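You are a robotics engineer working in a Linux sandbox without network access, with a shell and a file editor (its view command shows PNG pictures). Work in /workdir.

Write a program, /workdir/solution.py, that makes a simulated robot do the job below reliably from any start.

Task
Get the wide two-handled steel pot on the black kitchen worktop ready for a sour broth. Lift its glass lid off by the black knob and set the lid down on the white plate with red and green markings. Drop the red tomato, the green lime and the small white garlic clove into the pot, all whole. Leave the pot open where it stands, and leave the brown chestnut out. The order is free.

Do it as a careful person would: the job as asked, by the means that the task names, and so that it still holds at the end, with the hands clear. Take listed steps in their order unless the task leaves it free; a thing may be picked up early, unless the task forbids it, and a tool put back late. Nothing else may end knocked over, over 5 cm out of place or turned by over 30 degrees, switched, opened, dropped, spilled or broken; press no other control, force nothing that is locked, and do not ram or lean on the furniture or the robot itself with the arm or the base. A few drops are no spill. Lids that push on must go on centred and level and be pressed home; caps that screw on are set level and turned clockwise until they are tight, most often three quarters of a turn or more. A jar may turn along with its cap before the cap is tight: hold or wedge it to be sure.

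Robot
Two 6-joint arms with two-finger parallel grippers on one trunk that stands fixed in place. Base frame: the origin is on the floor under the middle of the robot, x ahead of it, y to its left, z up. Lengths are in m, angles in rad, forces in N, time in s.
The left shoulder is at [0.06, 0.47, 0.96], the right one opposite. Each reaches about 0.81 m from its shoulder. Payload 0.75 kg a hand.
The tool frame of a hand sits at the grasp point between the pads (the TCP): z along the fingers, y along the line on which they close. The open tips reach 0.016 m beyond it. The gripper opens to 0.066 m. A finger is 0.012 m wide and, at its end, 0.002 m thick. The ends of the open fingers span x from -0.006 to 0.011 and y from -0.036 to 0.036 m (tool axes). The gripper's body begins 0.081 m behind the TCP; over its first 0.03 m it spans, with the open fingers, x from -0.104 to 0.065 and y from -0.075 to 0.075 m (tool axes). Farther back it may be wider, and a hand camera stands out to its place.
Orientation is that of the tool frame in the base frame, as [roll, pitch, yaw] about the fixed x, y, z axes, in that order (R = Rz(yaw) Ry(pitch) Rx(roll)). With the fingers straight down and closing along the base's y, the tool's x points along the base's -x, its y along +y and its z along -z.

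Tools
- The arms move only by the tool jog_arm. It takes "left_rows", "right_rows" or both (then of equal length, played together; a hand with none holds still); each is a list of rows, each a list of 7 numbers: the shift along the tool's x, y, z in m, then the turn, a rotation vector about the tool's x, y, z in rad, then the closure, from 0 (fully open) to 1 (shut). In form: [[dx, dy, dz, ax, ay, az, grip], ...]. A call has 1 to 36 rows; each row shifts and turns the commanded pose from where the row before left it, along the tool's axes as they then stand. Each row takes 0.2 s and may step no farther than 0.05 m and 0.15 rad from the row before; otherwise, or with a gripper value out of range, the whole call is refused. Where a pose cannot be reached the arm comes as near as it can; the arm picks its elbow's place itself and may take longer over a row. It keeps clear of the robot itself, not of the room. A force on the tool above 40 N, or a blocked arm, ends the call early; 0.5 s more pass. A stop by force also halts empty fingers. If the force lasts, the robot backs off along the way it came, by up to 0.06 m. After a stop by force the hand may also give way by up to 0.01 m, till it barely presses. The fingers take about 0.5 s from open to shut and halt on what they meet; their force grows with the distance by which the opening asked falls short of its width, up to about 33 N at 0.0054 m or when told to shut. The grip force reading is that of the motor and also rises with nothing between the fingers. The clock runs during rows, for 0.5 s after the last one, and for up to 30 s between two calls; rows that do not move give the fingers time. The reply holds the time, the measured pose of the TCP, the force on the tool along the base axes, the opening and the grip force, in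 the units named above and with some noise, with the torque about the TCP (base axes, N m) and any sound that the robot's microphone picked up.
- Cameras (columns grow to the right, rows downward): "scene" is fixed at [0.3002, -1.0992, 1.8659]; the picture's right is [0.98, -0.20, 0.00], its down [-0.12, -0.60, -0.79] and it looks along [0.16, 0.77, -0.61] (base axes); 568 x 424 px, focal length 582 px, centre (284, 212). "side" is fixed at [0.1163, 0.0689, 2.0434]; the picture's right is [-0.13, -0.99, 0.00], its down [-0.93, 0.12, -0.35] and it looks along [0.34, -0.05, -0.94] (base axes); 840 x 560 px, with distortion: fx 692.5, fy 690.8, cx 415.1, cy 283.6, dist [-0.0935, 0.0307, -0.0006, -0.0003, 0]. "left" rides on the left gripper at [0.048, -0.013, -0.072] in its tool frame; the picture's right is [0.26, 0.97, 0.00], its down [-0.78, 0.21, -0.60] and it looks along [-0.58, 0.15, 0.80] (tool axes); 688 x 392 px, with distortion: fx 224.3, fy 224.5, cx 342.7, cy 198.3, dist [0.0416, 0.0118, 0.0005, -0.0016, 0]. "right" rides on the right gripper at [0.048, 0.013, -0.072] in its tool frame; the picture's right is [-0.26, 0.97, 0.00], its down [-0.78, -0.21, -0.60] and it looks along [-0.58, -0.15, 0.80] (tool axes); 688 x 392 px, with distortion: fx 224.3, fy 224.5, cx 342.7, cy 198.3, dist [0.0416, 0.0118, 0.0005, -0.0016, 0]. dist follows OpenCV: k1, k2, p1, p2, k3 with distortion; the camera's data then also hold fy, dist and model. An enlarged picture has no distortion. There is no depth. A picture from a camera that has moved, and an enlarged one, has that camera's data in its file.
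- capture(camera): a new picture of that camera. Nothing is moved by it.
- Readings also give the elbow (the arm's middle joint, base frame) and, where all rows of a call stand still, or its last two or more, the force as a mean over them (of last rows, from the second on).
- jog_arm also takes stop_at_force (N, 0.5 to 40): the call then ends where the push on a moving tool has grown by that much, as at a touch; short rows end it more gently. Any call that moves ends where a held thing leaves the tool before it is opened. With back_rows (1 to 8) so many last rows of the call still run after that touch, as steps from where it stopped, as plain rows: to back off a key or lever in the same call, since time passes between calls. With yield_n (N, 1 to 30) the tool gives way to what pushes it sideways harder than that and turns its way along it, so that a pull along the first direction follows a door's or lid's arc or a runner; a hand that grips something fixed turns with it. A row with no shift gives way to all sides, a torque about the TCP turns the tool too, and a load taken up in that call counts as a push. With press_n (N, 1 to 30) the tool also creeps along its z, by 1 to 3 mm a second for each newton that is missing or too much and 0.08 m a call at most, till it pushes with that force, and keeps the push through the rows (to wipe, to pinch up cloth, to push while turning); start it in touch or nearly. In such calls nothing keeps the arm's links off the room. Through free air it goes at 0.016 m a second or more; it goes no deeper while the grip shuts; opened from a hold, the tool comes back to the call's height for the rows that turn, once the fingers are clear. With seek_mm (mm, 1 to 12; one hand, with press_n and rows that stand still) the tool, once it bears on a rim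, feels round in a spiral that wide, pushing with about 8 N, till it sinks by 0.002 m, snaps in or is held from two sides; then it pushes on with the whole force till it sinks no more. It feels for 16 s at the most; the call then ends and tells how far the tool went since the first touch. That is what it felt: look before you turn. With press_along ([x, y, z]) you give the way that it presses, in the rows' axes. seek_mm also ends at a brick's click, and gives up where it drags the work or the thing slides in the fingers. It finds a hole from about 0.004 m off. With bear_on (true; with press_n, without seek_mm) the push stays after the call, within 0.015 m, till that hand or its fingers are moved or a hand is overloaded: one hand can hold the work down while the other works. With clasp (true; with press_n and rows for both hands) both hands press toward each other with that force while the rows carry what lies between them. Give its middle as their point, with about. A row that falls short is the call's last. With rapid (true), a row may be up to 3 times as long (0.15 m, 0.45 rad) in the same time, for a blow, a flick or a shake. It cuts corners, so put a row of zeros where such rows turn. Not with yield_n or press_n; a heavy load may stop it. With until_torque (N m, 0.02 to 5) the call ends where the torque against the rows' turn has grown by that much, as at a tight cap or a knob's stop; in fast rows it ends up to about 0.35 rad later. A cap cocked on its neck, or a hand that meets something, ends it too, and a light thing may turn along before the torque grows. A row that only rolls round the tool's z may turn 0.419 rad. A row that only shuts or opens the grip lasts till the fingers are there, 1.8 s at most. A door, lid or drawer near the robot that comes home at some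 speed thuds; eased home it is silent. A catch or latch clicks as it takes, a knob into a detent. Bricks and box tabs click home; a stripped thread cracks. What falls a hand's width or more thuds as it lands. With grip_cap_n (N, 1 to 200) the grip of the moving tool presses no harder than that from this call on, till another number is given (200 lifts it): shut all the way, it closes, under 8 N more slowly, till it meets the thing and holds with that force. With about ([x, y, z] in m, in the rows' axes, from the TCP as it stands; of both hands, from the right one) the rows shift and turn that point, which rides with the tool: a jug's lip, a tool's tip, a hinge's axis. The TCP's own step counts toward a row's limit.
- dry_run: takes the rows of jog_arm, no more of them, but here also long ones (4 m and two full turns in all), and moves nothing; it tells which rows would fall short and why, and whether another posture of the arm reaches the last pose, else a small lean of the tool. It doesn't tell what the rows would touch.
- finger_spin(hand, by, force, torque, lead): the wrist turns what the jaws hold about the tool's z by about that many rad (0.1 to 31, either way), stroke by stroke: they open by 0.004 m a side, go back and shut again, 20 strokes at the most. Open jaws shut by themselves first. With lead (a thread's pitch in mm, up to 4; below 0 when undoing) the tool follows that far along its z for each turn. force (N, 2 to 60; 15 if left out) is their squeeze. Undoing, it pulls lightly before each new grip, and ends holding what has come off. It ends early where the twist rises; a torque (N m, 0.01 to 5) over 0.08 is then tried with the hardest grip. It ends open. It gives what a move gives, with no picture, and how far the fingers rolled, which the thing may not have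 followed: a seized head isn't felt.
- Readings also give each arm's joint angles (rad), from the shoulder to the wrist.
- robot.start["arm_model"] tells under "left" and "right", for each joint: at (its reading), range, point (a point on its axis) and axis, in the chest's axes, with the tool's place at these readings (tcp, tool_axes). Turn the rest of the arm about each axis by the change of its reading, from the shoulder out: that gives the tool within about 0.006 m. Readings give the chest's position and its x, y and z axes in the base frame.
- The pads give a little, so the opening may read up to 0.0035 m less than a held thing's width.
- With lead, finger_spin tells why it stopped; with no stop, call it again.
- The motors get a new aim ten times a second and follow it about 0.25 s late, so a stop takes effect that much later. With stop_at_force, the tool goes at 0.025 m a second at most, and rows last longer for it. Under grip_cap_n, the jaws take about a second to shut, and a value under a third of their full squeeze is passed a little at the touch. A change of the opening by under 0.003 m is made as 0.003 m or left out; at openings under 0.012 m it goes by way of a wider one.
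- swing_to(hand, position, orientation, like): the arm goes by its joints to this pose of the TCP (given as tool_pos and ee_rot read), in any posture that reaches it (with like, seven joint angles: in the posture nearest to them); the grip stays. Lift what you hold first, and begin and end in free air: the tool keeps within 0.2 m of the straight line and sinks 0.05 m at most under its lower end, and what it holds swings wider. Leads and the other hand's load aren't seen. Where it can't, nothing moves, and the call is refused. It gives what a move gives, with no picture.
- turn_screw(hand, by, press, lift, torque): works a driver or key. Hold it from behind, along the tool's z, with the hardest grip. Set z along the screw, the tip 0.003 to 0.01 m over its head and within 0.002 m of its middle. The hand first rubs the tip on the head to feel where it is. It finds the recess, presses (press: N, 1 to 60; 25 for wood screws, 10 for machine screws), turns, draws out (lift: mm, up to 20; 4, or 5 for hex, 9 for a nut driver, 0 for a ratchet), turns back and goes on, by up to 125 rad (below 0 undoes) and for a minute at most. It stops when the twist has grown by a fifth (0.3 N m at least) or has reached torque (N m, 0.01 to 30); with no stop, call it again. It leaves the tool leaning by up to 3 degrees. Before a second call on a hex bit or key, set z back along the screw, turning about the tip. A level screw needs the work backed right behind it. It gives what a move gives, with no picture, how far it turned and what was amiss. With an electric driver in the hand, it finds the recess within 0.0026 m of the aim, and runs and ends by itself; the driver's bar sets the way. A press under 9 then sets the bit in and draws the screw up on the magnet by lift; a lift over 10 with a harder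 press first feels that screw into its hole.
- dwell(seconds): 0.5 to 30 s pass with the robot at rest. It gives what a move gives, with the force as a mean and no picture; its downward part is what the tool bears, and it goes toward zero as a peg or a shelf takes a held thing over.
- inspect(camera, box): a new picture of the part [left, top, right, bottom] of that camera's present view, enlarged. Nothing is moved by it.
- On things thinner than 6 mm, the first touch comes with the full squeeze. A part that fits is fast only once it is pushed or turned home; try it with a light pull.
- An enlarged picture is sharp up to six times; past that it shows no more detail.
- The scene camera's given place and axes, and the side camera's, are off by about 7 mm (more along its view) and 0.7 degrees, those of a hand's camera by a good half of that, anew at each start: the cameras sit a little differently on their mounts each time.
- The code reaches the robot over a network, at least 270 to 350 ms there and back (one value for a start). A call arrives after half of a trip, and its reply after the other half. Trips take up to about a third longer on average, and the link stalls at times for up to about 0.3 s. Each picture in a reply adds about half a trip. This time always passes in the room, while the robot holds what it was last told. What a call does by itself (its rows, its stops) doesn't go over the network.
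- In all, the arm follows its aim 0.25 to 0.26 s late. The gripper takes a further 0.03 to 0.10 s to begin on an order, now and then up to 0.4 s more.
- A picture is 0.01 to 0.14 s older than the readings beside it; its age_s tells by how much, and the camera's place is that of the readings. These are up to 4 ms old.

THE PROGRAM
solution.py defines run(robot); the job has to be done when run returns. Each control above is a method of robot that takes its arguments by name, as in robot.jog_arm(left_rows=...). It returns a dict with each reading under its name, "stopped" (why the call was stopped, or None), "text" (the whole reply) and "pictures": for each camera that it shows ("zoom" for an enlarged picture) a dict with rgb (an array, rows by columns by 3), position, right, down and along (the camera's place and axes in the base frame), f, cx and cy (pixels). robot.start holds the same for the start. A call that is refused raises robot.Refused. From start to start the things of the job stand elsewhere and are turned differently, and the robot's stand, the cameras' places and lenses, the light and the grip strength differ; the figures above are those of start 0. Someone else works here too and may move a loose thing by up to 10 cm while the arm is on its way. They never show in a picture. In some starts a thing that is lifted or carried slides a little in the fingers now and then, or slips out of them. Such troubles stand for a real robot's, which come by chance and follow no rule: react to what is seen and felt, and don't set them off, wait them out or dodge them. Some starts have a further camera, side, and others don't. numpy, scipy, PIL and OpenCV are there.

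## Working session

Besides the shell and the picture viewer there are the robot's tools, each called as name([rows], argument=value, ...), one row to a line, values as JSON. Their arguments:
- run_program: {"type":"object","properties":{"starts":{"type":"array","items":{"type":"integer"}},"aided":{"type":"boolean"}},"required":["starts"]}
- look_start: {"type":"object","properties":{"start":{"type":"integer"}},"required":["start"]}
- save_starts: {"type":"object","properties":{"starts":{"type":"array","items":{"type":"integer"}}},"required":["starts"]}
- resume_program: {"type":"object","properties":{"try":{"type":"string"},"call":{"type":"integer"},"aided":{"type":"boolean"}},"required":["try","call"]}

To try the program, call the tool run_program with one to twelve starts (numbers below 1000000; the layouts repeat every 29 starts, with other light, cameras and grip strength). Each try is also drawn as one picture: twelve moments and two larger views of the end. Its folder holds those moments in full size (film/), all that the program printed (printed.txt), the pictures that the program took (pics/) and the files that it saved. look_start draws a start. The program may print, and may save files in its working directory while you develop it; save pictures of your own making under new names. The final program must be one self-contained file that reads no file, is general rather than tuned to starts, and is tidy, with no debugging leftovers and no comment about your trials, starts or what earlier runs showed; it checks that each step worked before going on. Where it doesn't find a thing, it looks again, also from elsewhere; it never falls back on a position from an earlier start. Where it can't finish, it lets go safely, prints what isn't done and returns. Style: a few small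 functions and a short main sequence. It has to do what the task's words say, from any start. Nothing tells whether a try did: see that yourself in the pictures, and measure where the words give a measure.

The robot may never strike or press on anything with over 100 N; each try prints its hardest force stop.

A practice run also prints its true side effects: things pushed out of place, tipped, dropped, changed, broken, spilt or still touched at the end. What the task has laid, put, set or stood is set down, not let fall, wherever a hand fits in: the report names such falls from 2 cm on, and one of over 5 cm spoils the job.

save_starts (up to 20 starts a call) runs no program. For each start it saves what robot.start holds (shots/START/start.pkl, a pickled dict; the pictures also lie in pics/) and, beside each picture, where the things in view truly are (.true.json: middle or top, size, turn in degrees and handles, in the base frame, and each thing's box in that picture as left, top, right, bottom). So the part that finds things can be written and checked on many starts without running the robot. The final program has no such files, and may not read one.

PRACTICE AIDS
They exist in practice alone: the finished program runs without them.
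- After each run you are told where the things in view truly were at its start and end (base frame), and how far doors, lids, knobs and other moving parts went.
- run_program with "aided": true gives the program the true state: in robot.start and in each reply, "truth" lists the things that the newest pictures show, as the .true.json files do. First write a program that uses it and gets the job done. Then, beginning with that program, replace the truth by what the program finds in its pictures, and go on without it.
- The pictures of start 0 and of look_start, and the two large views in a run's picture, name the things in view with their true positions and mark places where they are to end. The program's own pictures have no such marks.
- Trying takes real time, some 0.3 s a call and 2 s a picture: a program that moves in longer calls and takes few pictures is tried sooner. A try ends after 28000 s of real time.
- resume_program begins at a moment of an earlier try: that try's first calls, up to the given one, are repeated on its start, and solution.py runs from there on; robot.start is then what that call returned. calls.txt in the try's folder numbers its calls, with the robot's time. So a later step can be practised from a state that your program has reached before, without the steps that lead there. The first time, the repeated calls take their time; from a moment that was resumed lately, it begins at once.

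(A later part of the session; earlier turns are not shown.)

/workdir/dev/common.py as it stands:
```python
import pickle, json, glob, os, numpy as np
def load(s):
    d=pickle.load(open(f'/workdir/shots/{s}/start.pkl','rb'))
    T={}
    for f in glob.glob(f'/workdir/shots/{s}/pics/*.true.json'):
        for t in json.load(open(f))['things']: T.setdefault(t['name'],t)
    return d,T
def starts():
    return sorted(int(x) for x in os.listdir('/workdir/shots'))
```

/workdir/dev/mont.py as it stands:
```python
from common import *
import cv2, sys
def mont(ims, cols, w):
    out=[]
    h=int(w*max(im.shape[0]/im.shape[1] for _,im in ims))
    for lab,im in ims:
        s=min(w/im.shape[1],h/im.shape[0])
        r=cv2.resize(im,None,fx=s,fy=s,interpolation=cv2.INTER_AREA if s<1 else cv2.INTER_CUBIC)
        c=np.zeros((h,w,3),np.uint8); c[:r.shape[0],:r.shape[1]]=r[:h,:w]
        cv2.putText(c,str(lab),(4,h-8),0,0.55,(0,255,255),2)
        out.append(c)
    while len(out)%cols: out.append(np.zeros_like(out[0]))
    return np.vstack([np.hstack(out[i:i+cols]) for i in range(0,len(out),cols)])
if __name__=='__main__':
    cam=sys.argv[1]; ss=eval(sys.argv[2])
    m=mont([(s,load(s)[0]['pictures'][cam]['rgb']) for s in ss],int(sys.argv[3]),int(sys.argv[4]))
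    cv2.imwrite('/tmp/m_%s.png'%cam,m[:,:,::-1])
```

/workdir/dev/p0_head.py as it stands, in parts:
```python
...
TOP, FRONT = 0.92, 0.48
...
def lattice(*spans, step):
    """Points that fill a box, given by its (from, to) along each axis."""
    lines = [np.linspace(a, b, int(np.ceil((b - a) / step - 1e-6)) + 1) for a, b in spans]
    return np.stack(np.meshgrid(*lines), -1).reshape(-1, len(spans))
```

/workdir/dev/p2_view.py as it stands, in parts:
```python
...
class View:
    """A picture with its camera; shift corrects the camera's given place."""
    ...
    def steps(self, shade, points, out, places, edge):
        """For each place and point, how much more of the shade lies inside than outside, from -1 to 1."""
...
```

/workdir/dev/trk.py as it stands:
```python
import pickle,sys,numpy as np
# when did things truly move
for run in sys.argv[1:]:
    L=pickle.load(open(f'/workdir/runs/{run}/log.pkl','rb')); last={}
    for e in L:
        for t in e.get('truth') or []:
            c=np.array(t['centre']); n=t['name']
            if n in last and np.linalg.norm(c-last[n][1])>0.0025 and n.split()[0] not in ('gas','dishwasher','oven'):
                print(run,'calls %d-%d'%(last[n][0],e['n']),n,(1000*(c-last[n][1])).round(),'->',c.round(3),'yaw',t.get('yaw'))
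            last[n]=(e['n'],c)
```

```bash
cd /workdir/dev; python - <<'E'
from common import *
for s in range(29):
    d,T=load(s); T2=load(s+29)[1]; T={**T2,**T}
    fr=None
    for k,dx,dy in (('dishwasher program dial',.5,.459),('dishwasher start button',.509,.177),('dishwasher power button',.509,.522),('gas hob front left knob',.605,.825),('gas hob back left knob',.725,.825)):
        if k in T: fr=(round(T[k]['centre'][0]-dx,3),k.split()[-2:]); break
    print(s,fr,'x:',[T[k]['centre'][0] for k in ('steel pot','breakfast plate','tomato','lime','garlic clove')], 'potyaw',T['steel pot']['yaw'], d['chest position'])
E
python trk.py 011_start26 | grep -E "tomato|garlic"; python trk.py 011_start25 011_start22| grep -E "pot \[|tomato"
```

```text
0 (0.0, ['program', 'dial']) x: [0.585, 0.59, 0.622, 0.52, 0.497] potyaw 0.0 [-0.0, -0.0, 0.96]
1 (0.0, ['program', 'dial']) x: [0.6, 0.59, 0.588, 0.651, 0.702] potyaw -177.0 [0.0001, 0.0, 0.9599]
2 (0.0, ['program', 'dial']) x: [0.585, 0.59, 0.632, 0.543, 0.547] potyaw 0.0 [-0.0, 0.0001, 0.9598]
3 (0.0, ['power', 'button']) x: [0.585, 0.626, 0.578, 0.56, 0.582] potyaw 0.0 [-0.0001, -0.0002, 0.96]
4 (0.0, ['program', 'dial']) x: [0.664, 0.599, 0.529, 0.64, 0.679] potyaw 6.0 [-0.0, 0.0, 0.9598]
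5 (0.0, ['program', 'dial']) x: [0.613, 0.59, 0.546, 0.642, 0.577] potyaw 172.0 [0.0002, 0.0001, 0.96]
6 (0.0, ['program', 'dial']) x: [0.585, 0.59, 0.581, 0.535, 0.498] potyaw 0.0 [-0.0, 0.0, 0.9599]
7 None x: [0.619, 0.59, 0.575, 0.685, 0.617] potyaw 143.0 [0.0001, 0.0001, 0.96]
8 (0.0, ['program', 'dial']) x: [0.656, 0.59, 0.557, 0.525, 0.637] potyaw 13.0 [-0.0001, 0.0001, 0.9601]
9 (0.0, ['start', 'button']) x: [0.607, 0.59, 0.627, 0.626, 0.502] potyaw 3.0 [0.0001, 0.0001, 0.9601]
10 (0.0, ['program', 'dial']) x: [0.585, 0.61, 0.592, 0.519, 0.6] potyaw 0.0 [-0.0, 0.0001, 0.9599]
11 (0.0, ['program', 'dial']) x: [0.616, 0.59, 0.579, 0.612, 0.521] potyaw 177.0 [-0.0001, -0.0001, 0.9599]
12 (0.0, ['program', 'dial']) x: [0.585, 0.59, 0.557, 0.611, 0.63] potyaw 0.0 [-0.0001, -0.0001, 0.9599]
13 (0.0, ['program', 'dial']) x: [0.636, 0.602, 0.608, 0.577, 0.614] potyaw 10.0 [-0.0002, 0.0001, 0.9601]
14 (0.0, ['left', 'knob']) x: [0.637, 0.576, 0.538, 0.588, 0.582] potyaw 178.0 [0.0002, 0.0001, 0.96]
15 (0.0, ['program', 'dial']) x: [0.662, 0.607, 0.511, 0.629, 0.512] potyaw 175.0 [-0.0002, 0.0, 0.9599]
16 None x: [0.585, 0.599, 0.549, 0.56, 0.644] potyaw 0.0 [-0.0001, 0.0, 0.9601]
17 None x: [0.686, 0.615, 0.57, 0.56, 0.606] potyaw -9.0 [-0.0, -0.0, 0.9599]
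18 (0.0, ['start', 'button']) x: [0.602, 0.619, 0.525, 0.62, 0.608] potyaw -174.0 [0.0001, 0.0001, 0.96]
19 (0.0, ['start', 'button']) x: [0.602, 0.578, 0.577, 0.56, 0.645] potyaw -155.0 [0.0002, 0.0, 0.96]
20 (0.0, ['program', 'dial']) x: [0.585, 0.59, 0.585, 0.633, 0.518] potyaw 0.0 [-0.0001, 0.0, 0.96]
21 (0.0, ['program', 'dial']) x: [0.585, 0.618, 0.583, 0.587, 0.599] potyaw 0.0 [-0.0, 0.0, 0.96]
22 (0.0, ['left', 'knob']) x: [0.585, 0.605, 0.641, 0.551, 0.62] potyaw 0.0 [-0.0, -0.0, 0.96]
23 None x: [0.585, 0.602, 0.663, 0.562, 0.53] potyaw 0.0 [0.0, -0.0, 0.9599]
24 None x: [0.656, 0.665, 0.673, 0.61, 0.655] potyaw 93.0 [0.0, 0.0002, 0.96]
25 (0.0, ['start', 'button']) x: [0.594, 0.59, 0.622, 0.644, 0.631] potyaw -82.0 [-0.0, 0.0001, 0.9601]
26 None x: [0.693, 0.642, 0.636, 0.634, 0.654] potyaw 0.0 [-0.0, -0.0001, 0.9598]
27 None x: [0.585, 0.59, 0.516, 0.61, 0.592] potyaw 0.0 [0.0, -0.0001, 0.9601]
28 None x: [0.647, 0.571, 0.569, 0.531, 0.596] potyaw 0.0 [-0.0003, 0.0001, 0.9601]
011_start26 calls 43-44 tomato [-14.  13.  73.] -> [0.621 0.034 1.017] yaw -177.0
011_start26 calls 44-45 tomato [-85. -21.   8.] -> [0.536 0.013 1.025] yaw 177.0
011_start26 calls 45-46 tomato [ -3.  -2. -49.] -> [0.533 0.011 0.976] yaw 176.0
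011_start26 calls 46-47 tomato [  2.   2. -11.] -> [0.535 0.013 0.965] yaw 177.0
011_start26 calls 47-48 tomato [  2.  -2. -20.] -> [0.537 0.011 0.945] yaw 177.0
011_start26 calls 48-49 tomato [-8.  1. -1.] -> [0.529 0.012 0.944] yaw 177.0
011_start26 calls 49-50 tomato [ -79.    1. -532.] -> [0.45  0.013 0.412] yaw 122.0
011_start26 calls 50-51 tomato [-447. -330. -384.] -> [ 0.003 -0.317  0.028] yaw 32.0
011_start26 calls 51-52 tomato [-10.  -6.   0.] -> [-0.007 -0.323  0.028] yaw 32.0
011_start26 calls 146-147 garlic clove [ 0.  3. 87.] -> [0.654 0.425 1.018] yaw 115.0
011_start26 calls 147-148 garlic clove [-130. -406.    0.] -> [0.524 0.019 1.018] yaw 75.0
011_start26 calls 148-149 garlic clove [ 12.  -4. -59.] -> [0.536 0.015 0.959] yaw 75.0
011_start26 calls 149-150 garlic clove [ -2.  -4. -10.] -> [0.534 0.011 0.949] yaw 75.0
011_start26 calls 150-151 garlic clove [  0.  -3. -18.] -> [0.534 0.008 0.931] yaw 75.0
011_start26 calls 151-152 garlic clove [   0.    0. -920.] -> [0.534 0.008 0.011] yaw 102.0
011_start26 calls 152-153 garlic clove [ 8.  0. -3.] -> [0.542 0.008 0.008] yaw 91.0
011_start25 calls 42-43 tomato [-29. -52.   1.] -> [0.593 0.185 0.945] yaw -86.0
011_start25 calls 103-104 tomato [-35.  23. 121.] -> [0.558 0.208 1.065] yaw -83.0
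011_start25 calls 103-104 steel pot [ 0. -8.  0.] -> [0.594 0.037 0.962] yaw -82.0
011_start25 calls 104-105 tomato [  17. -164.    3.] -> [0.575 0.044 1.068] yaw -35.0
011_start25 calls 105-106 tomato [ 1. -1. -3.] -> [0.576 0.043 1.065] yaw -35.0
011_start25 calls 107-108 tomato [  3.   7. -43.] -> [0.579 0.05  1.022] yaw -35.0
011_start25 calls 108-109 tomato [-44.  -3. -69.] -> [0.535 0.047 0.953] yaw -74.0
011_start22 calls 107-108 steel pot [5. 1. 0.] -> [ 0.59  -0.213  0.962] yaw -4.0
011_start22 calls 111-112 tomato [ -9. -16.  42.] -> [ 0.632 -0.055  0.987] yaw -98.0
011_start22 calls 111-112 steel pot [-1. -4.  0.] -> [ 0.589 -0.218  0.962] yaw -3.0
011_start22 calls 112-113 tomato [-4. 10. 58.] -> [ 0.628 -0.045  1.045] yaw -93.0
011_start22 calls 113-114 tomato [  -5. -123.  -94.] -> [ 0.623 -0.168  0.951] yaw -104.0
```

```bash
cd /workdir/dev; python mont.py scene "[0,26,7,8,15,17,24,13,16]" 3 560
```

```text
(no output)
```

View /tmp/m_scene.png

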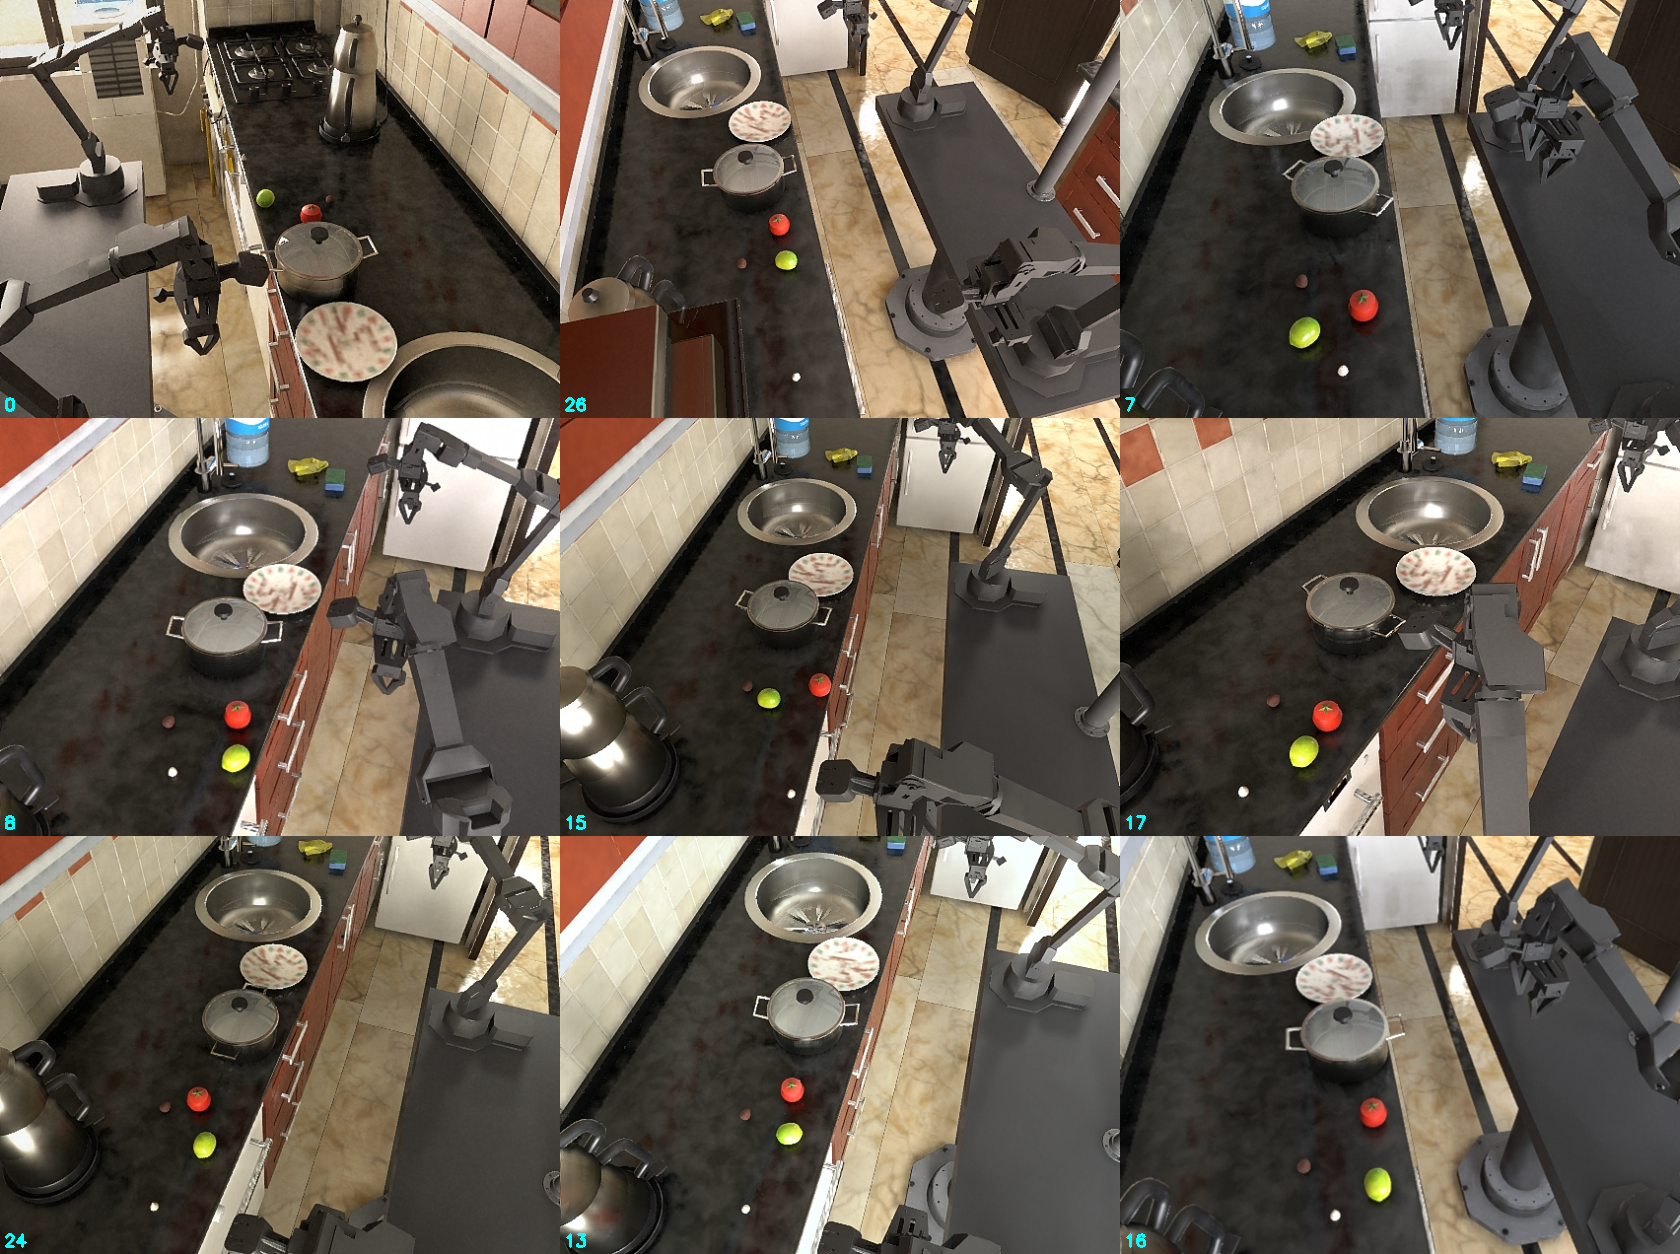

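```bash
cd /workdir/dev; export OMP_NUM_THREADS=1 OPENBLAS_NUM_THREADS=1; cat > t_edge.py <<'E'
from t_vis import *
np.set_printoptions(linewidth=200,suppress=True)
def prof(v,z):
    xs=np.arange(0.40,0.62,0.002); pts=lattice((0,0),(-0.3,0.45),(0,0),step=0.01); places=np.c_[xs,0*xs,0*xs+z]
    st=v.steps('dark',pts,np.array([-1.,0,0]),places,0.006)
    return xs,np.median(st,1),st.mean(1)
for s in range(30):
    line='%2d'%s
    for ss in (s,s+29):
      d,T=load(ss)
      for cam in ('side','scene'):
        v=View(d['pictures'][cam]); xs,m,a=prof(v,TOP); i=a.argmax()
        line+=' | %s cx%.2f %.3f s%.2f beyond %.2f'%(cam[:2],v.origin[0],xs[i],a[i],a[xs>xs[i]+0.02].max(initial=0))
    print(line)
E
python t_edge.py
```

```text
 0 | si cx0.12 0.486 s0.61 beyond 0.07 | sc cx0.30 0.482 s0.58 beyond 0.07 | si cx0.47 0.482 s0.59 beyond 0.14 | sc cx0.17 0.478 s0.62 beyond 0.08
 1 | si cx0.41 0.484 s0.66 beyond 0.07 | sc cx0.29 0.502 s0.50 beyond 0.12 | si cx0.37 0.484 s0.67 beyond 0.07 | sc cx0.27 0.474 s0.41 beyond 0.09
 2 | si cx0.62 0.480 s0.56 beyond 0.09 | sc cx0.14 0.490 s0.51 beyond 0.07 | si cx0.26 0.486 s0.62 beyond 0.11 | sc cx0.51 0.480 s0.41 beyond 0.12
 3 | si cx0.34 0.490 s0.59 beyond 0.10 | sc cx0.46 0.496 s0.49 beyond 0.14 | si cx0.18 0.488 s0.67 beyond 0.07 | sc cx0.42 0.478 s0.47 beyond 0.11
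 4 | si cx0.59 0.486 s0.65 beyond 0.06 | sc cx0.14 0.488 s0.54 beyond 0.22 | si cx0.52 0.486 s0.66 beyond 0.08 | sc cx0.52 0.488 s0.64 beyond 0.13
 5 | si cx0.16 0.484 s0.63 beyond 0.06 | sc cx0.13 0.482 s0.44 beyond 0.06 | si cx0.56 0.476 s0.64 beyond 0.07 | sc cx0.17 0.466 s0.52 beyond 0.07
 6 | si cx0.56 0.488 s0.57 beyond 0.06 | sc cx-0.03 0.470 s0.62 beyond 0.19 | si cx0.51 0.482 s0.59 beyond 0.13 | sc cx0.58 0.476 s0.51 beyond 0.10
 7 | si cx0.63 0.488 s0.62 beyond 0.09 | sc cx0.56 0.484 s0.55 beyond 0.13 | si cx0.20 0.486 s0.68 beyond 0.04 | sc cx0.16 0.504 s0.57 beyond 0.06
 8 | si cx0.40 0.482 s0.67 beyond 0.07 | sc cx0.25 0.482 s0.58 beyond 0.11 | si cx0.38 0.470 s0.66 beyond 0.09 | sc cx0.66 0.514 s0.49 beyond 0.12
 9 | si cx0.58 0.474 s0.62 beyond 0.09 | sc cx0.20 0.486 s0.55 beyond 0.11 | si cx0.22 0.494 s0.63 beyond 0.06 | sc cx0.20 0.490 s0.55 beyond 0.09
10 | si cx0.29 0.482 s0.67 beyond 0.10 | sc cx0.43 0.488 s0.58 beyond 0.11 | si cx0.56 0.476 s0.51 beyond 0.13 | sc cx0.11 0.492 s0.43 beyond 0.08
11 | si cx0.08 0.482 s0.64 beyond 0.06 | sc cx0.25 0.484 s0.58 beyond 0.13 | si cx0.35 0.482 s0.67 beyond 0.09 | sc cx-0.13 0.474 s0.67 beyond 0.21
12 | si cx0.30 0.478 s0.68 beyond 0.10 | sc cx0.59 0.476 s0.51 beyond 0.14 | si cx0.35 0.488 s0.68 beyond 0.10 | sc cx0.03 0.476 s0.58 beyond 0.16
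13 | si cx0.23 0.480 s0.65 beyond 0.08 | sc cx0.36 0.484 s0.68 beyond 0.08 | si cx0.32 0.482 s0.70 beyond 0.10 | sc cx0.46 0.480 s0.59 beyond 0.09
14 | si cx0.44 0.502 s0.62 beyond 0.10 | sc cx0.49 0.482 s0.64 beyond 0.09 | si cx0.22 0.502 s0.71 beyond 0.07 | sc cx0.22 0.476 s0.63 beyond 0.10
15 | si cx0.57 0.490 s0.61 beyond 0.08 | sc cx0.34 0.470 s0.60 beyond 0.08 | si cx0.56 0.474 s0.62 beyond 0.08 | sc cx0.24 0.504 s0.59 beyond 0.12
16 | si cx0.25 0.486 s0.63 beyond 0.10 | sc cx0.56 0.476 s0.53 beyond 0.18 | si cx0.60 0.490 s0.60 beyond 0.12 | sc cx0.24 0.498 s0.65 beyond 0.13
17 | si cx0.18 0.482 s0.68 beyond 0.09 | sc cx0.13 0.460 s0.36 beyond 0.14 | si cx0.63 0.482 s0.63 beyond 0.11 | sc cx0.25 0.480 s0.61 beyond 0.17
18 | si cx0.27 0.480 s0.54 beyond 0.05 | sc cx0.63 0.494 s0.58 beyond 0.06 | si cx0.25 0.488 s0.51 beyond 0.07 | sc cx0.55 0.482 s0.58 beyond 0.07
19 | si cx0.60 0.492 s0.53 beyond 0.09 | sc cx0.20 0.458 s0.54 beyond 0.10 | si cx0.30 0.490 s0.57 beyond 0.11 | sc cx0.26 0.492 s0.49 beyond 0.05
20 | si cx0.12 0.480 s0.62 beyond 0.07 | sc cx0.39 0.486 s0.54 beyond 0.10 | si cx0.23 0.488 s0.67 beyond 0.09 | sc cx0.09 0.474 s0.48 beyond 0.05
21 | si cx0.51 0.492 s0.60 beyond 0.16 | sc cx0.55 0.494 s0.57 beyond 0.16 | si cx0.19 0.482 s0.63 beyond 0.10 | sc cx0.35 0.494 s0.63 beyond 0.10
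22 | si cx0.10 0.468 s0.66 beyond 0.08 | sc cx0.37 0.490 s0.58 beyond 0.09 | si cx0.33 0.472 s0.67 beyond 0.09 | sc cx-0.04 0.474 s0.68 beyond 0.33
23 | si cx0.58 0.488 s0.59 beyond 0.08 | sc cx0.57 0.482 s0.46 beyond 0.08 | si cx0.59 0.482 s0.59 beyond 0.06 | sc cx0.45 0.478 s0.53 beyond 0.14
24 | si cx0.13 0.532 s0.64 beyond 0.12 | sc cx0.31 0.550 s0.64 beyond 0.00 | si cx0.30 0.530 s0.70 beyond 0.06 | sc cx0.21 0.546 s0.48 beyond 0.06
25 | si cx0.32 0.488 s0.67 beyond 0.05 | sc cx0.46 0.508 s0.59 beyond 0.12 | si cx0.17 0.474 s0.55 beyond 0.07 | sc cx0.24 0.482 s0.53 beyond 0.15
26 | si cx0.37 0.530 s0.64 beyond 0.11 | sc cx0.61 0.532 s0.63 beyond 0.12 | si cx0.19 0.526 s0.66 beyond 0.05 | sc cx0.21 0.530 s0.64 beyond 0.12
27 | si cx0.30 0.482 s0.66 beyond 0.07 | sc cx0.26 0.488 s0.62 beyond 0.08 | si cx0.60 0.486 s0.54 beyond 0.06 | sc cx0.21 0.498 s0.61 beyond 0.09
28 | si cx0.24 0.474 s0.56 beyond 0.10 | sc cx0.59 0.480 s0.55 beyond 0.09 | si cx0.44 0.482 s0.50 beyond 0.09 | sc cx0.19 0.476 s0.41 beyond 0.08
29 | si cx0.47 0.482 s0.59 beyond 0.14 | sc cx0.17 0.478 s0.62 beyond 0.08 | si cx0.52 0.478 s0.58 beyond 0.09 | sc cx-0.00 0.486 s0.35 beyond 0.05
```

```bash
cd /workdir/runs; grep -v "see " 011_start22/notes.txt | cut -c1-170 | tail -26; grep "see tomato" 011_start22/notes.txt | tail -4; echo; grep -vE "see (lid|plate|garlic|chest|lime|pot)" 011_start25/notes.txt | cut -c1-170 | grep -E "^\[(1[0-9]|2[0-9]|3[0-9]|4[0-9]|9[0-9]|10[0-9])\]" | grep -v offset | awk -F'[][]' '$2<48 || $2>92'
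```

```text
[94]   move r move_food [0.578, -0.216, 1.06] err [-0.4, 0.2, 2.2] bend 0.56 sag [6.8, 23.8, 3.9] w 0.0661
[95]   move r travel [0.552, -0.228, 1.12] err [0.7, 0.7, 1.2] bend 0.44 sag [6.7, 34.0, -18.2] w 0.0661
[96]   move r travel [0.366, -0.476, 1.167] err [-7.5, 3.4, 4.7] bend 1.84 sag [29.4, -2.8, 1.8] w 0.0661
[98] STEP move_food right tomato tilt 60 bend 0.56 room 0.000 cpu 10.2
[99]   move r travel [0.529, -0.063, 1.12] err [9.8, -6.1, -23.1] bend 0.83 sag [6.7, 23.3, 13.9] w 0.0661
[100]   move r travel [0.529, -0.063, 1.006] err [2.0, -0.2, -0.3] bend 1.12 sag [5.3, 30.8, -0.0] w 0.0661
[103] LOOK tomato [0.625, -0.038, 0.947] score 0.46 range 0.195 from guess [-4.5, 3.7, 4.2] ('from truth', [-16.2, 1.3, 4.2])
[103]    offset [9.5, 10.1, 6.9]
[104]   move r settle [0.58, -0.052, 0.976] err [0.5, -0.4, 0.1] bend 0.90 sag [3.5, 29.7, 1.9] w 0.0661
[105] LOOK tomato [0.628, -0.043, 0.943] score 0.42 range 0.142 from guess [-1.2, -1.3, 0.2] ('from truth', [-13.0, -3.8, 0.2])
[105]    offset [8.3, 8.8, 7.1]
[106]   move r settle [0.603, -0.047, 0.962] err [-0.2, -1.6, 0.2] bend 0.79 sag [3.6, 26.5, 7.0] w 0.0661
[107] LOOK tomato [0.628, -0.043, 0.943] score 0.34 range 0.118 from guess [-0.8, -1.2, -0.2] ('from truth', [-12.5, -3.7, -0.2])
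[107]    offset [7.6, 7.6, 6.8]
[108]   move r settle [0.63, -0.04, 0.946] err [-1.5, 3.5, 15.9] bend 0.60 sag [8.0, 6.3, 6.3] w 0.0661
[109]   move r settle [0.63, -0.04, 0.946] err [0.2, 3.5, 14.7] bend 0.58 sag [14.9, -0.6, -11.6] w 0.0661
[110]   move r settle [0.63, -0.04, 0.946] err [-1.0, 4.0, 15.9] bend 0.59 sag [18.0, -18.7, -16.9] w 0.0661
[111] GRIP right 1.0 w 0.0508 [0.629, -0.036, 0.962]
[112]   move r settle [0.616, -0.046, 1.06] err [7.1, -8.1, -53.7] bend 0.50 sag [0.0, 35.9, 10.1] w 0.0497
[113]   move r settle [0.616, -0.046, 1.06] err [-0.2, 1.9, 4.2] bend 0.47 sag [1.6, 32.3, 11.2] w 0.0497
[114] STOP stopped in row 9 (right hand): the held thing left the tool; the commanded pose is now the measured one
[114] says: stopped in row 9 (right hand): the held thing left the tool; the commanded pose is now the measured one
[115]   move r carry [0.57, -0.22, 1.06] err [-2.3, 0.5, 5.3] bend 0.68 sag [1.6, 17.1, 21.7] w 0.0000
[116] GRIP right 0.0 w 0.0661 [0.567, -0.22, 1.066]
[117]   move r travel [0.556, -0.225, 1.12] err [-1.2, -0.6, 2.3] bend 0.50 sag [2.0, -3.7, 53.2] w 0.0661
[118]   move r travel [0.372, -0.478, 1.163] err [-9.1, 7.3, 12.2] bend 1.81 sag [50.0, -31.0, 43.0] w 0.0661
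[80]   see tomato ([0.629, -0.041, 0.943], 0.62, [-11.8, -2.4, 0.0]) 
[98]   see tomato ([0.629, -0.041, 0.943], 0.62, [-11.7, -2.5, 0.0]) 
[102]   see tomato ([0.629, -0.041, 0.943], 0.62, [-11.8, -2.4, 0.0]) 
[120]   see tomato NONE in pot

[10]   move r travel [0.5, -0.016, 1.055] err [0.1, 2.4, -2.5] bend 1.29 sag [-0.4, 24.6, -2.9] w 0.0660
[12]   see tomato ([0.627, 0.247, 0.943], 0.63, [5.3, 9.7, 0.0]) 
[13] LOOK knob [0.592, 0.053, 1.057] score 0.46 range 0.196 from guess [-7.2, 2.7, 4.6] ('from truth', [-2.5, 8.3, 4.6])
[14]   move r settle [0.55, 0.018, 1.055] err [-2.1, -0.4, -1.4] bend 0.98 sag [3.2, 19.8, 8.9] w 0.0660
[15] LOOK knob [0.594, 0.046, 1.053] score 0.44 range 0.137 from guess [-4.7, -4.2, 1.0] ('from truth', [0.1, 1.4, 1.0])
[16]   move r settle [0.572, 0.033, 1.055] err [0.8, 0.2, -0.0] bend 0.81 sag [0.9, 23.3, -0.1] w 0.0660
[17] LOOK knob [0.599, 0.049, 1.053] score 0.45 range 0.114 from guess [0.6, -1.2, 0.7] ('from truth', [5.3, 4.4, 0.7])
[18]   move r settle [0.6, 0.051, 1.055] err [-1.4, 0.3, 1.2] bend 0.52 sag [2.1, 17.4, 7.0] w 0.0660
[19] GRIP right 1.0 w 0.0421 [0.599, 0.051, 1.056]
[20]   move r settle [0.592, 0.044, 1.095] err [4.8, -0.4, -12.9] bend 0.45 sag [-2.2, 44.8, -13.3] w 0.0421
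[21] STOP stopped in row 2 (right hand): the force on the tool passed its limit at 40 N (the readings are from after the stop); the commanded pose is now the measured one
[21] says: stopped in row 2 (right hand): the force on the tool passed its limit at 40 N (the readings are from after the stop); the commanded pose is now the measured on
[22]   move r settle [0.592, 0.044, 1.095] err [1.2, -1.4, -3.3] bend 0.46 sag [-4.5, 49.2, -17.1] w 0.0421
[23] STOP stopped in row 2 (right hand): the force on the tool passed its limit at 40 N (the readings are from after the stop); the commanded pose is now the measured one
[23] says: stopped in row 2 (right hand): the force on the tool passed its limit at 40 N (the readings are from after the stop); the commanded pose is now the measured on
[24] STOP stopped in row 3 (right hand): the force on the tool passed its limit at 40 N (the readings are from after the stop); the commanded pose is now the measured one
[24] says: stopped in row 3 (right hand): the force on the tool passed its limit at 40 N (the readings are from after the stop); the commanded pose is now the measured on
[25]   move r carry [0.597, -0.238, 1.095] err [-1.9, -3.5, 3.7] bend 1.48 sag [1.6, 33.5, -12.8] w 0.0420
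[28]   move r settle [0.597, -0.238, 1.012] err [0.9, -7.9, -0.8] bend 1.64 sag [-2.1, 24.5, -3.8] w 0.0420
[29]   move r settle [0.597, -0.238, 1.012] err [-1.3, 3.0, 0.2] bend 1.63 sag [2.1, 24.8, -3.4] w 0.0420
[30]   move r set_down [0.597, -0.238, 0.986] err [0.2, 0.2, 1.8] bend 1.66 sag [3.2, 21.8, -7.0] w 0.0420
[31]   move r set_down [0.597, -0.238, 0.98] err [1.5, -0.9, 4.2] bend 1.67 sag [3.3, 17.7, -8.3] w 0.0418
[32] GRIP right 0.0 w 0.0658 [0.599, -0.239, 0.985]
[33]   move r set_down [0.597, -0.238, 1.042] err [1.1, -1.1, -2.7] bend 1.58 sag [-1.8, 23.7, -14.8] w 0.0658
[34]   move r travel [0.598, -0.239, 1.12] err [-1.3, 2.9, -2.7] bend 1.40 sag [-0.1, 27.0, -11.8] w 0.0658
[35]   move r travel [0.391, -0.467, 1.164] err [-7.8, 7.0, 6.8] bend 1.81 sag [21.4, 1.6, -16.3] w 0.0658
[37]   see tomato ([0.626, 0.244, 0.943], 0.63, [4.3, 7.2, 0.0]) 
[37] STEP move_food left tomato tilt 32 bend 1.01 room 0.026 cpu 9.6
[38]   move l travel [0.572, 0.279, 1.12] err [0.1, -5.5, -15.1] bend 0.85 sag [11.8, 6.6, 20.4] w 0.0660
[39]   move l travel [0.572, 0.279, 1.051] err [2.4, -1.0, 2.1] bend 1.09 sag [11.5, 15.5, 0.4] w 0.0660
[41]   see tomato ([0.626, 0.243, 0.943], 0.5, [4.2, 6.3, 0.0]) 
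[42] LOOK tomato [0.618, 0.237, 0.952] score 0.60 range 0.194 from guess [-7.9, -6.9, 9.2] ('from truth', [-3.7, 0.4, 9.2])
[43]   move l settle [0.598, 0.261, 1.0] err [0.9, -2.0, -0.0] bend 1.09 sag [8.4, 16.5, 1.6] w 0.0660
[44] LOOK tomato [0.613, 0.233, 0.965] score 0.12 range 0.125 from guess [-13.3, -11.3, 21.9] ('from truth', [19.9, 48.0, 21.9])
[45]   move l travel [0.591, 0.252, 1.12] err [-1.2, 1.1, -2.1] bend 0.68 sag [7.6, 9.9, 17.8] w 0.0660
[46]   move l travel [0.38, 0.47, 1.17] err [-3.0, 1.9, 8.5] bend 1.80 sag [21.8, -1.8, 3.3] w 0.0660
[93]   move l travel [0.546, 0.278, 1.12] err [0.5, -6.8, -15.5] bend 0.49 sag [10.4, 10.0, 26.0] w 0.0660
[94]   move l travel [0.596, 0.257, 1.046] err [-0.5, -0.7, -2.6] bend 0.31 sag [10.9, 12.3, 32.1] w 0.0660
[96]   see tomato ([0.597, 0.193, 0.943], 0.49, [4.5, 7.9, 0.0]) 
[97] LOOK tomato [0.596, 0.198, 0.955] score 0.57 range 0.183 from guess [-2.7, 1.9, 12.5] ('from truth', [2.7, 12.7, 12.5])
[98]   move l settle [0.597, 0.225, 0.995] err [0.7, 0.3, -2.8] bend 0.48 sag [9.1, 12.7, 38.2] w 0.0660
[99] LOOK tomato [0.599, 0.195, 0.939] score 0.52 range 0.139 from guess [0.6, -0.8, -3.5] ('from truth', [6.0, 10.1, -3.5])
[100]   move l settle [0.598, 0.211, 0.973] err [-0.5, -2.5, 4.2] bend 0.51 sag [7.8, 20.4, 12.9] w 0.0660
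[101] LOOK tomato [0.599, 0.195, 0.938] score 0.50 range 0.117 from guess [0.7, -1.3, -4.6] ('from truth', [6.1, 9.6, -4.6])
[102]   move l settle [0.598, 0.193, 0.945] err [1.3, 1.8, -0.1] bend 0.57 sag [8.7, 20.9, 9.9] w 0.0660
[103] GRIP left 1.0 w 0.0496 [0.6, 0.195, 0.939]
[104]   move l settle [0.564, 0.214, 1.06] err [-0.6, 3.1, -1.7] bend 0.50 sag [12.3, 9.0, 35.2] w 0.0495
[105]   move l carry [0.588, 0.059, 1.06] err [-2.1, -5.5, -1.1] bend 0.52 sag [3.8, 20.8, 17.3] w 0.0495
[108]   move l settle [0.588, 0.059, 1.015] err [1.6, 1.7, -1.1] bend 0.72 sag [10.2, 23.3, 15.6] w 0.0495
[109] GRIP left 0.0 w 0.0655 [0.59, 0.061, 1.016]
```

```bash
cd /workdir/dev; ls; cat build.sh; cat p0_head.py p2_view.py
```

```text
build.sh
common.py
grid.py
h_lid.py
head.py
job_aided.py
job_id.py
mont.py
p0_head.py
p1_motion.py
p2_view.py
p3_plan.py
p4_map.py
p5_job.py
rec.py
runs.py
t22.py
t_cal.py
t_ch.py
t_crop.py
t_edge.py
t_f2.py
t_finger.py
t_hand.py
t_k.py
t_k2.py
t_k3.py
t_k4.py
t_l.py
t_lidm.py
t_plan.py
t_shape.py
t_van.py
t_var.py
t_vis.py
trk.py
#!/bin/bash
cd /workdir/dev; cat p0_head.py p2_view.py p1_motion.py p3_plan.py p4_map.py p5_job.py "$@" > ../solution.py; python -c "import ast;ast.parse(open('../solution.py').read())"; wc -l ../solution.py
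"""Lay the pot's lid on the plate, then drop the tomato, the lime and the garlic into the pot."""
import itertools
from collections import Counter, namedtuple

import cv2
import numpy as np
from scipy.spatial.transform import Rotation

UP, LEVEL = np.array([0.0, 0.0, 1.0]), np.array([1.0, 1.0, 0.0])
norm = np.linalg.norm

# The worktop and the sizes of the things, in metres.
TOP, FRONT = 0.92, 0.48
POT_RADIUS, POT_RIM = 0.095, TOP + 0.085
HANDLE_END, HANDLE_HALF, HANDLE_Z = 0.136, 0.033, TOP + 0.070
LID_RADIUS, KNOB_RADIUS = 0.097, 0.022
KNOB_ON_POT, KNOB_ON_PLATE = TOP + 0.132, TOP + 0.069
PLATE_RADIUS, PLATE_RIM = 0.1025, TOP + 0.022
RADIUS = {"tomato": 0.029, "lime": 0.029, "garlic": 0.009, "chestnut": 0.014}
HEIGHT = {"tomato": TOP + 0.023, "lime": TOP + 0.023, "garlic": TOP + 0.007, "chestnut": TOP + 0.009,
          "pot": POT_RIM, "plate": PLATE_RIM, "lid": KNOB_ON_POT}
FOODS = ("tomato", "lime", "garlic")
CARRY, CLEAR = POT_RIM + 0.055, TOP + 0.20   # heights for a hand with a food and for an empty hand
HOVER = 0.12                                 # how far before a thing the hand first looks at it

# Where a thing is (the middle of a food or of the knob, the centre of a rim), its turn, and how well it was seen.
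Thing = namedtuple("Thing", "place axes score", defaults=(np.eye(3), 0.0))


def turn(axes, angles):
    return Rotation.from_euler(axes, angles).as_matrix()


def unit(vectors):
    return vectors / norm(vectors, axis=-1, keepdims=True)


def bearing(vector):
    return np.arctan2(vector[1], vector[0])


def lattice(*spans, step):
    """Points that fill a box, given by its (from, to) along each axis."""
    lines = [np.linspace(a, b, int(np.ceil((b - a) / step - 1e-6)) + 1) for a, b in spans]
    return np.stack(np.meshgrid(*lines), -1).reshape(-1, len(spans))


# ---------------------------------------------------------------- seeing

def lathe(*profile, stretch=1.0):
    """Points on a round body, from the (radius, height) pairs of its profile in mm."""
    a = np.linspace(0, 2 * np.pi, 40, endpoint=False)
    return np.vstack([np.c_[stretch * r * np.cos(a), r * np.sin(a), 0 * a + z] for r, z in profile]) / 1000


def mostly(steps, axis):
    return np.maximum(steps, 0).mean(axis)


def either(steps, axis):
    return abs(steps).mean(axis)


OVAL = [(np.cos(a), np.sin(a)) for a in np.linspace(-1.4, 1.4, 9)]
CAP, CLOVE = lathe((7.5, -9), (21, -3.3), (19.5, 4.2)), lathe((4, -7), (9, -2), (8, 5), (2, 15))
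# The convex parts of each thing: the shade in which a part stands out, the width of its edge,
# and whether the contrast counts along most of its outline, all round, or by how it varies.
PARTS = {
    "tomato": [(lathe((12, -23), (22, -17), (29, -1), (25.5, 14), (8, 22)), "red", 0, mostly)],
    "lime": [(lathe(*np.multiply(OVAL, (23.5, 23)), stretch=1.23), "green", 0, mostly)],
    "garlic": [(CLOVE, "white", 0, mostly), (CLOVE, "white", 0.008, np.min)],
    "clove": [(CLOVE, "light", 0, mostly)],
    "chestnut": [(lathe(*np.multiply(OVAL, (13, 9))), "brown", 0.007, np.mean)],
    "plate": [(lathe((102, 0)), "light", 0.005, mostly), (lathe((62, -8)), "tint", 0.02, np.std)],
    "lid": [(CAP, "dark", 0.006, np.mean), (lathe((95, -47)), "light", 0.007, mostly)],
    "knob": [(CAP, "dark", 0, either), (lathe((7.5, -23.7), (7.5, -9)), "dark", 0, either)],
    "handles": [(lattice((-0.136, 0.136), (-0.033, 0.033), (-0.015, -0.015), step=0.3), "light", 0.003, mostly)],
    "pot": [(lathe((96, 0)), "light", 0.003, mostly), (lathe((88, 0)), "dark", 0.003, mostly)],
}
TURNS = {"lime": turn("z", np.radians(range(0, 180, 15))), "handles": turn("z", np.radians(range(0, 180, 5)))}


class View:
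    """A picture with its camera; shift corrects the camera's given place."""

    def __init__(self, picture, shift=0.0):
        self.origin = np.array(picture["position"]) + shift
        self.axes = np.array([picture["right"], picture["down"], picture["along"]])
        self.focal = np.array([picture["f"], picture.get("fy", picture["f"])])
        self.centre = np.array([picture["cx"], picture["cy"]])
        self.dist = picture.get("dist", np.zeros(5))
        r, g, b = cv2.split(cv2.GaussianBlur(picture["rgb"].astype(np.float32), (0, 0), 0.7))
        least, most = (np.log(pick([r, g, b], axis=0) + 15) for pick in (np.min, np.max))
        shades = {"red": (r - np.maximum(g, b)) / 80, "green": (g - (r + b) / 2) / 40, "tint": (r - g) / 20,
                  "light": least, "dark": -most}
        # Each shade as it is measured inside and outside of an outline.
        self.shades = {name: (image, image) for name, image in shades.items()}
        self.shades.update(white=(least, most), brown=(np.minimum(r - g, 2 * g + 10 - r) / 20, abs(r - g) / 20))

    def pixels(self, points):
        x, y, z = np.moveaxis((points - self.origin) @ self.axes.T, -1, 0)
        x, y = np.clip([x, y] / np.maximum(z, 1e-3), -3, 3)
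        (k1, k2, p1, p2, _), r2 = self.dist, x * x + y * y
        gain = 1 + k1 * r2 + k2 * r2 * r2 + 2 * (p1 * y + p2 * x)
        return np.stack([x * gain + p2 * r2, y * gain + p1 * r2], -1) * self.focal + self.centre

    def outline(self, body, place, count=36):
        """Points spread along the outline of a convex body at that place, and the way out at each."""
        flat = unit(place + body - self.origin) @ np.linalg.svd([place - self.origin])[2][1:].T
        hull = cv2.convexHull((1000 * flat).astype(np.float32), returnPoints=False).ravel()
        hull = np.r_[hull, hull[0]]
        run = np.r_[0, np.cumsum(norm(np.diff(flat[hull], axis=0), axis=1))]
        points = np.array([np.interp(np.arange(count) * run[-1] / count, run, c) for c in body[hull].T]).T
        out = unit(np.cross(np.roll(points, -1, 0) - np.roll(points, 1, 0), place + points - self.origin))
        return points, out * np.sign(np.sum(out * (points - points.mean(0))))

    def steps(self, shade, points, out, places, edge):
        """For each place and point, how much more of the shade lies inside than outside, from -1 to 1."""
        edge = max(edge, 1.2 * norm(places.mean(0) - self.origin) / self.focal[0])
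        inner, outer = (cv2.remap(image, self.pixels(places[:, None] + points + s * out).astype(np.float32),
                                  None, cv2.INTER_LINEAR, borderValue=np.nan)
                        for image, s in zip(self.shades[shade], (-edge, edge)))
        step = np.nan_to_num(inner - outer)
        return step / (abs(step) + 0.5)

    def match(self, name, places, axes, blur):
        """The one of the places at which the thing's outline fits the picture best."""
        scores = [pool(self.steps(shade, *self.outline(body @ axes.T, places.mean(0)), places, max(blur, edge)), 1)
                  for body, shade, edge, pool in PARTS[name]]
        score = (np.mean(scores, axis=0) + np.min(scores, axis=0)) / 2
        return Thing(places[score.argmax()], axes, score.max())

    def fit(self, name, place, span, step, frame=np.eye(3)):
        """The thing's best fit within span of that place along the frame's axes, found in ever finer steps."""
        span, turns = np.array(span), [np.eye(3)]
        while step > 0.0003:
            places = place + lattice(*zip(-span, span), step=step) @ frame
            thing = surest(self.match(name, places, axes, 0.8 * step) for axes in turns)
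            place, span, step, turns = thing.place, np.minimum(span, 2 * step), step / 2, TURNS.get(name, turns)
        return thing

    def fit_close(self, name, place, span):
        """The same for a thing near the camera, whose distance shows in its size."""
        frame = np.linalg.svd([place - self.origin])[2] * [[3], [1], [1]]
        return self.fit(name, place, (min(span / 2, 0.014), span, span), min(span / 9, 0.003), frame)


def surest(things):
    return max(things, key=lambda thing: thing.score, default=None)


def camera_shift(picture, pose):
    """How far a hand camera truly sits from its given place, in the tool's axes, judged by the open fingers."""
    view, (place, axes), shift = View(picture), pose, np.zeros(3)
    edges = np.array([[(-8.6, 33, -24), (-1.4, 33, 16)], [(-1.4, 33, 16), (8.2, 33, 16)], [(8.2, 35, 16), (14.6, 44.7, -12)]])
    edges = np.vstack([edges, edges * [1, -1, 1]]) / 1000 @ axes.T + place
    points = np.vstack([np.linspace(a, b, 12) for a, b in edges])
    out = unit(np.cross(np.repeat(edges[:, 1] - edges[:, 0], 12, axis=0), points - view.origin))
    for span, step in ((0.014, 0.001), (0.0015, 0.0003)):
        shifts = shift + lattice(*[(-span, span)] * 3, step=step)
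        steps = view.steps("dark", points - place, out, place - shifts @ axes.T, 0.0007)
        shift = shifts[either(steps, 1).argmax()]
    return shift
```

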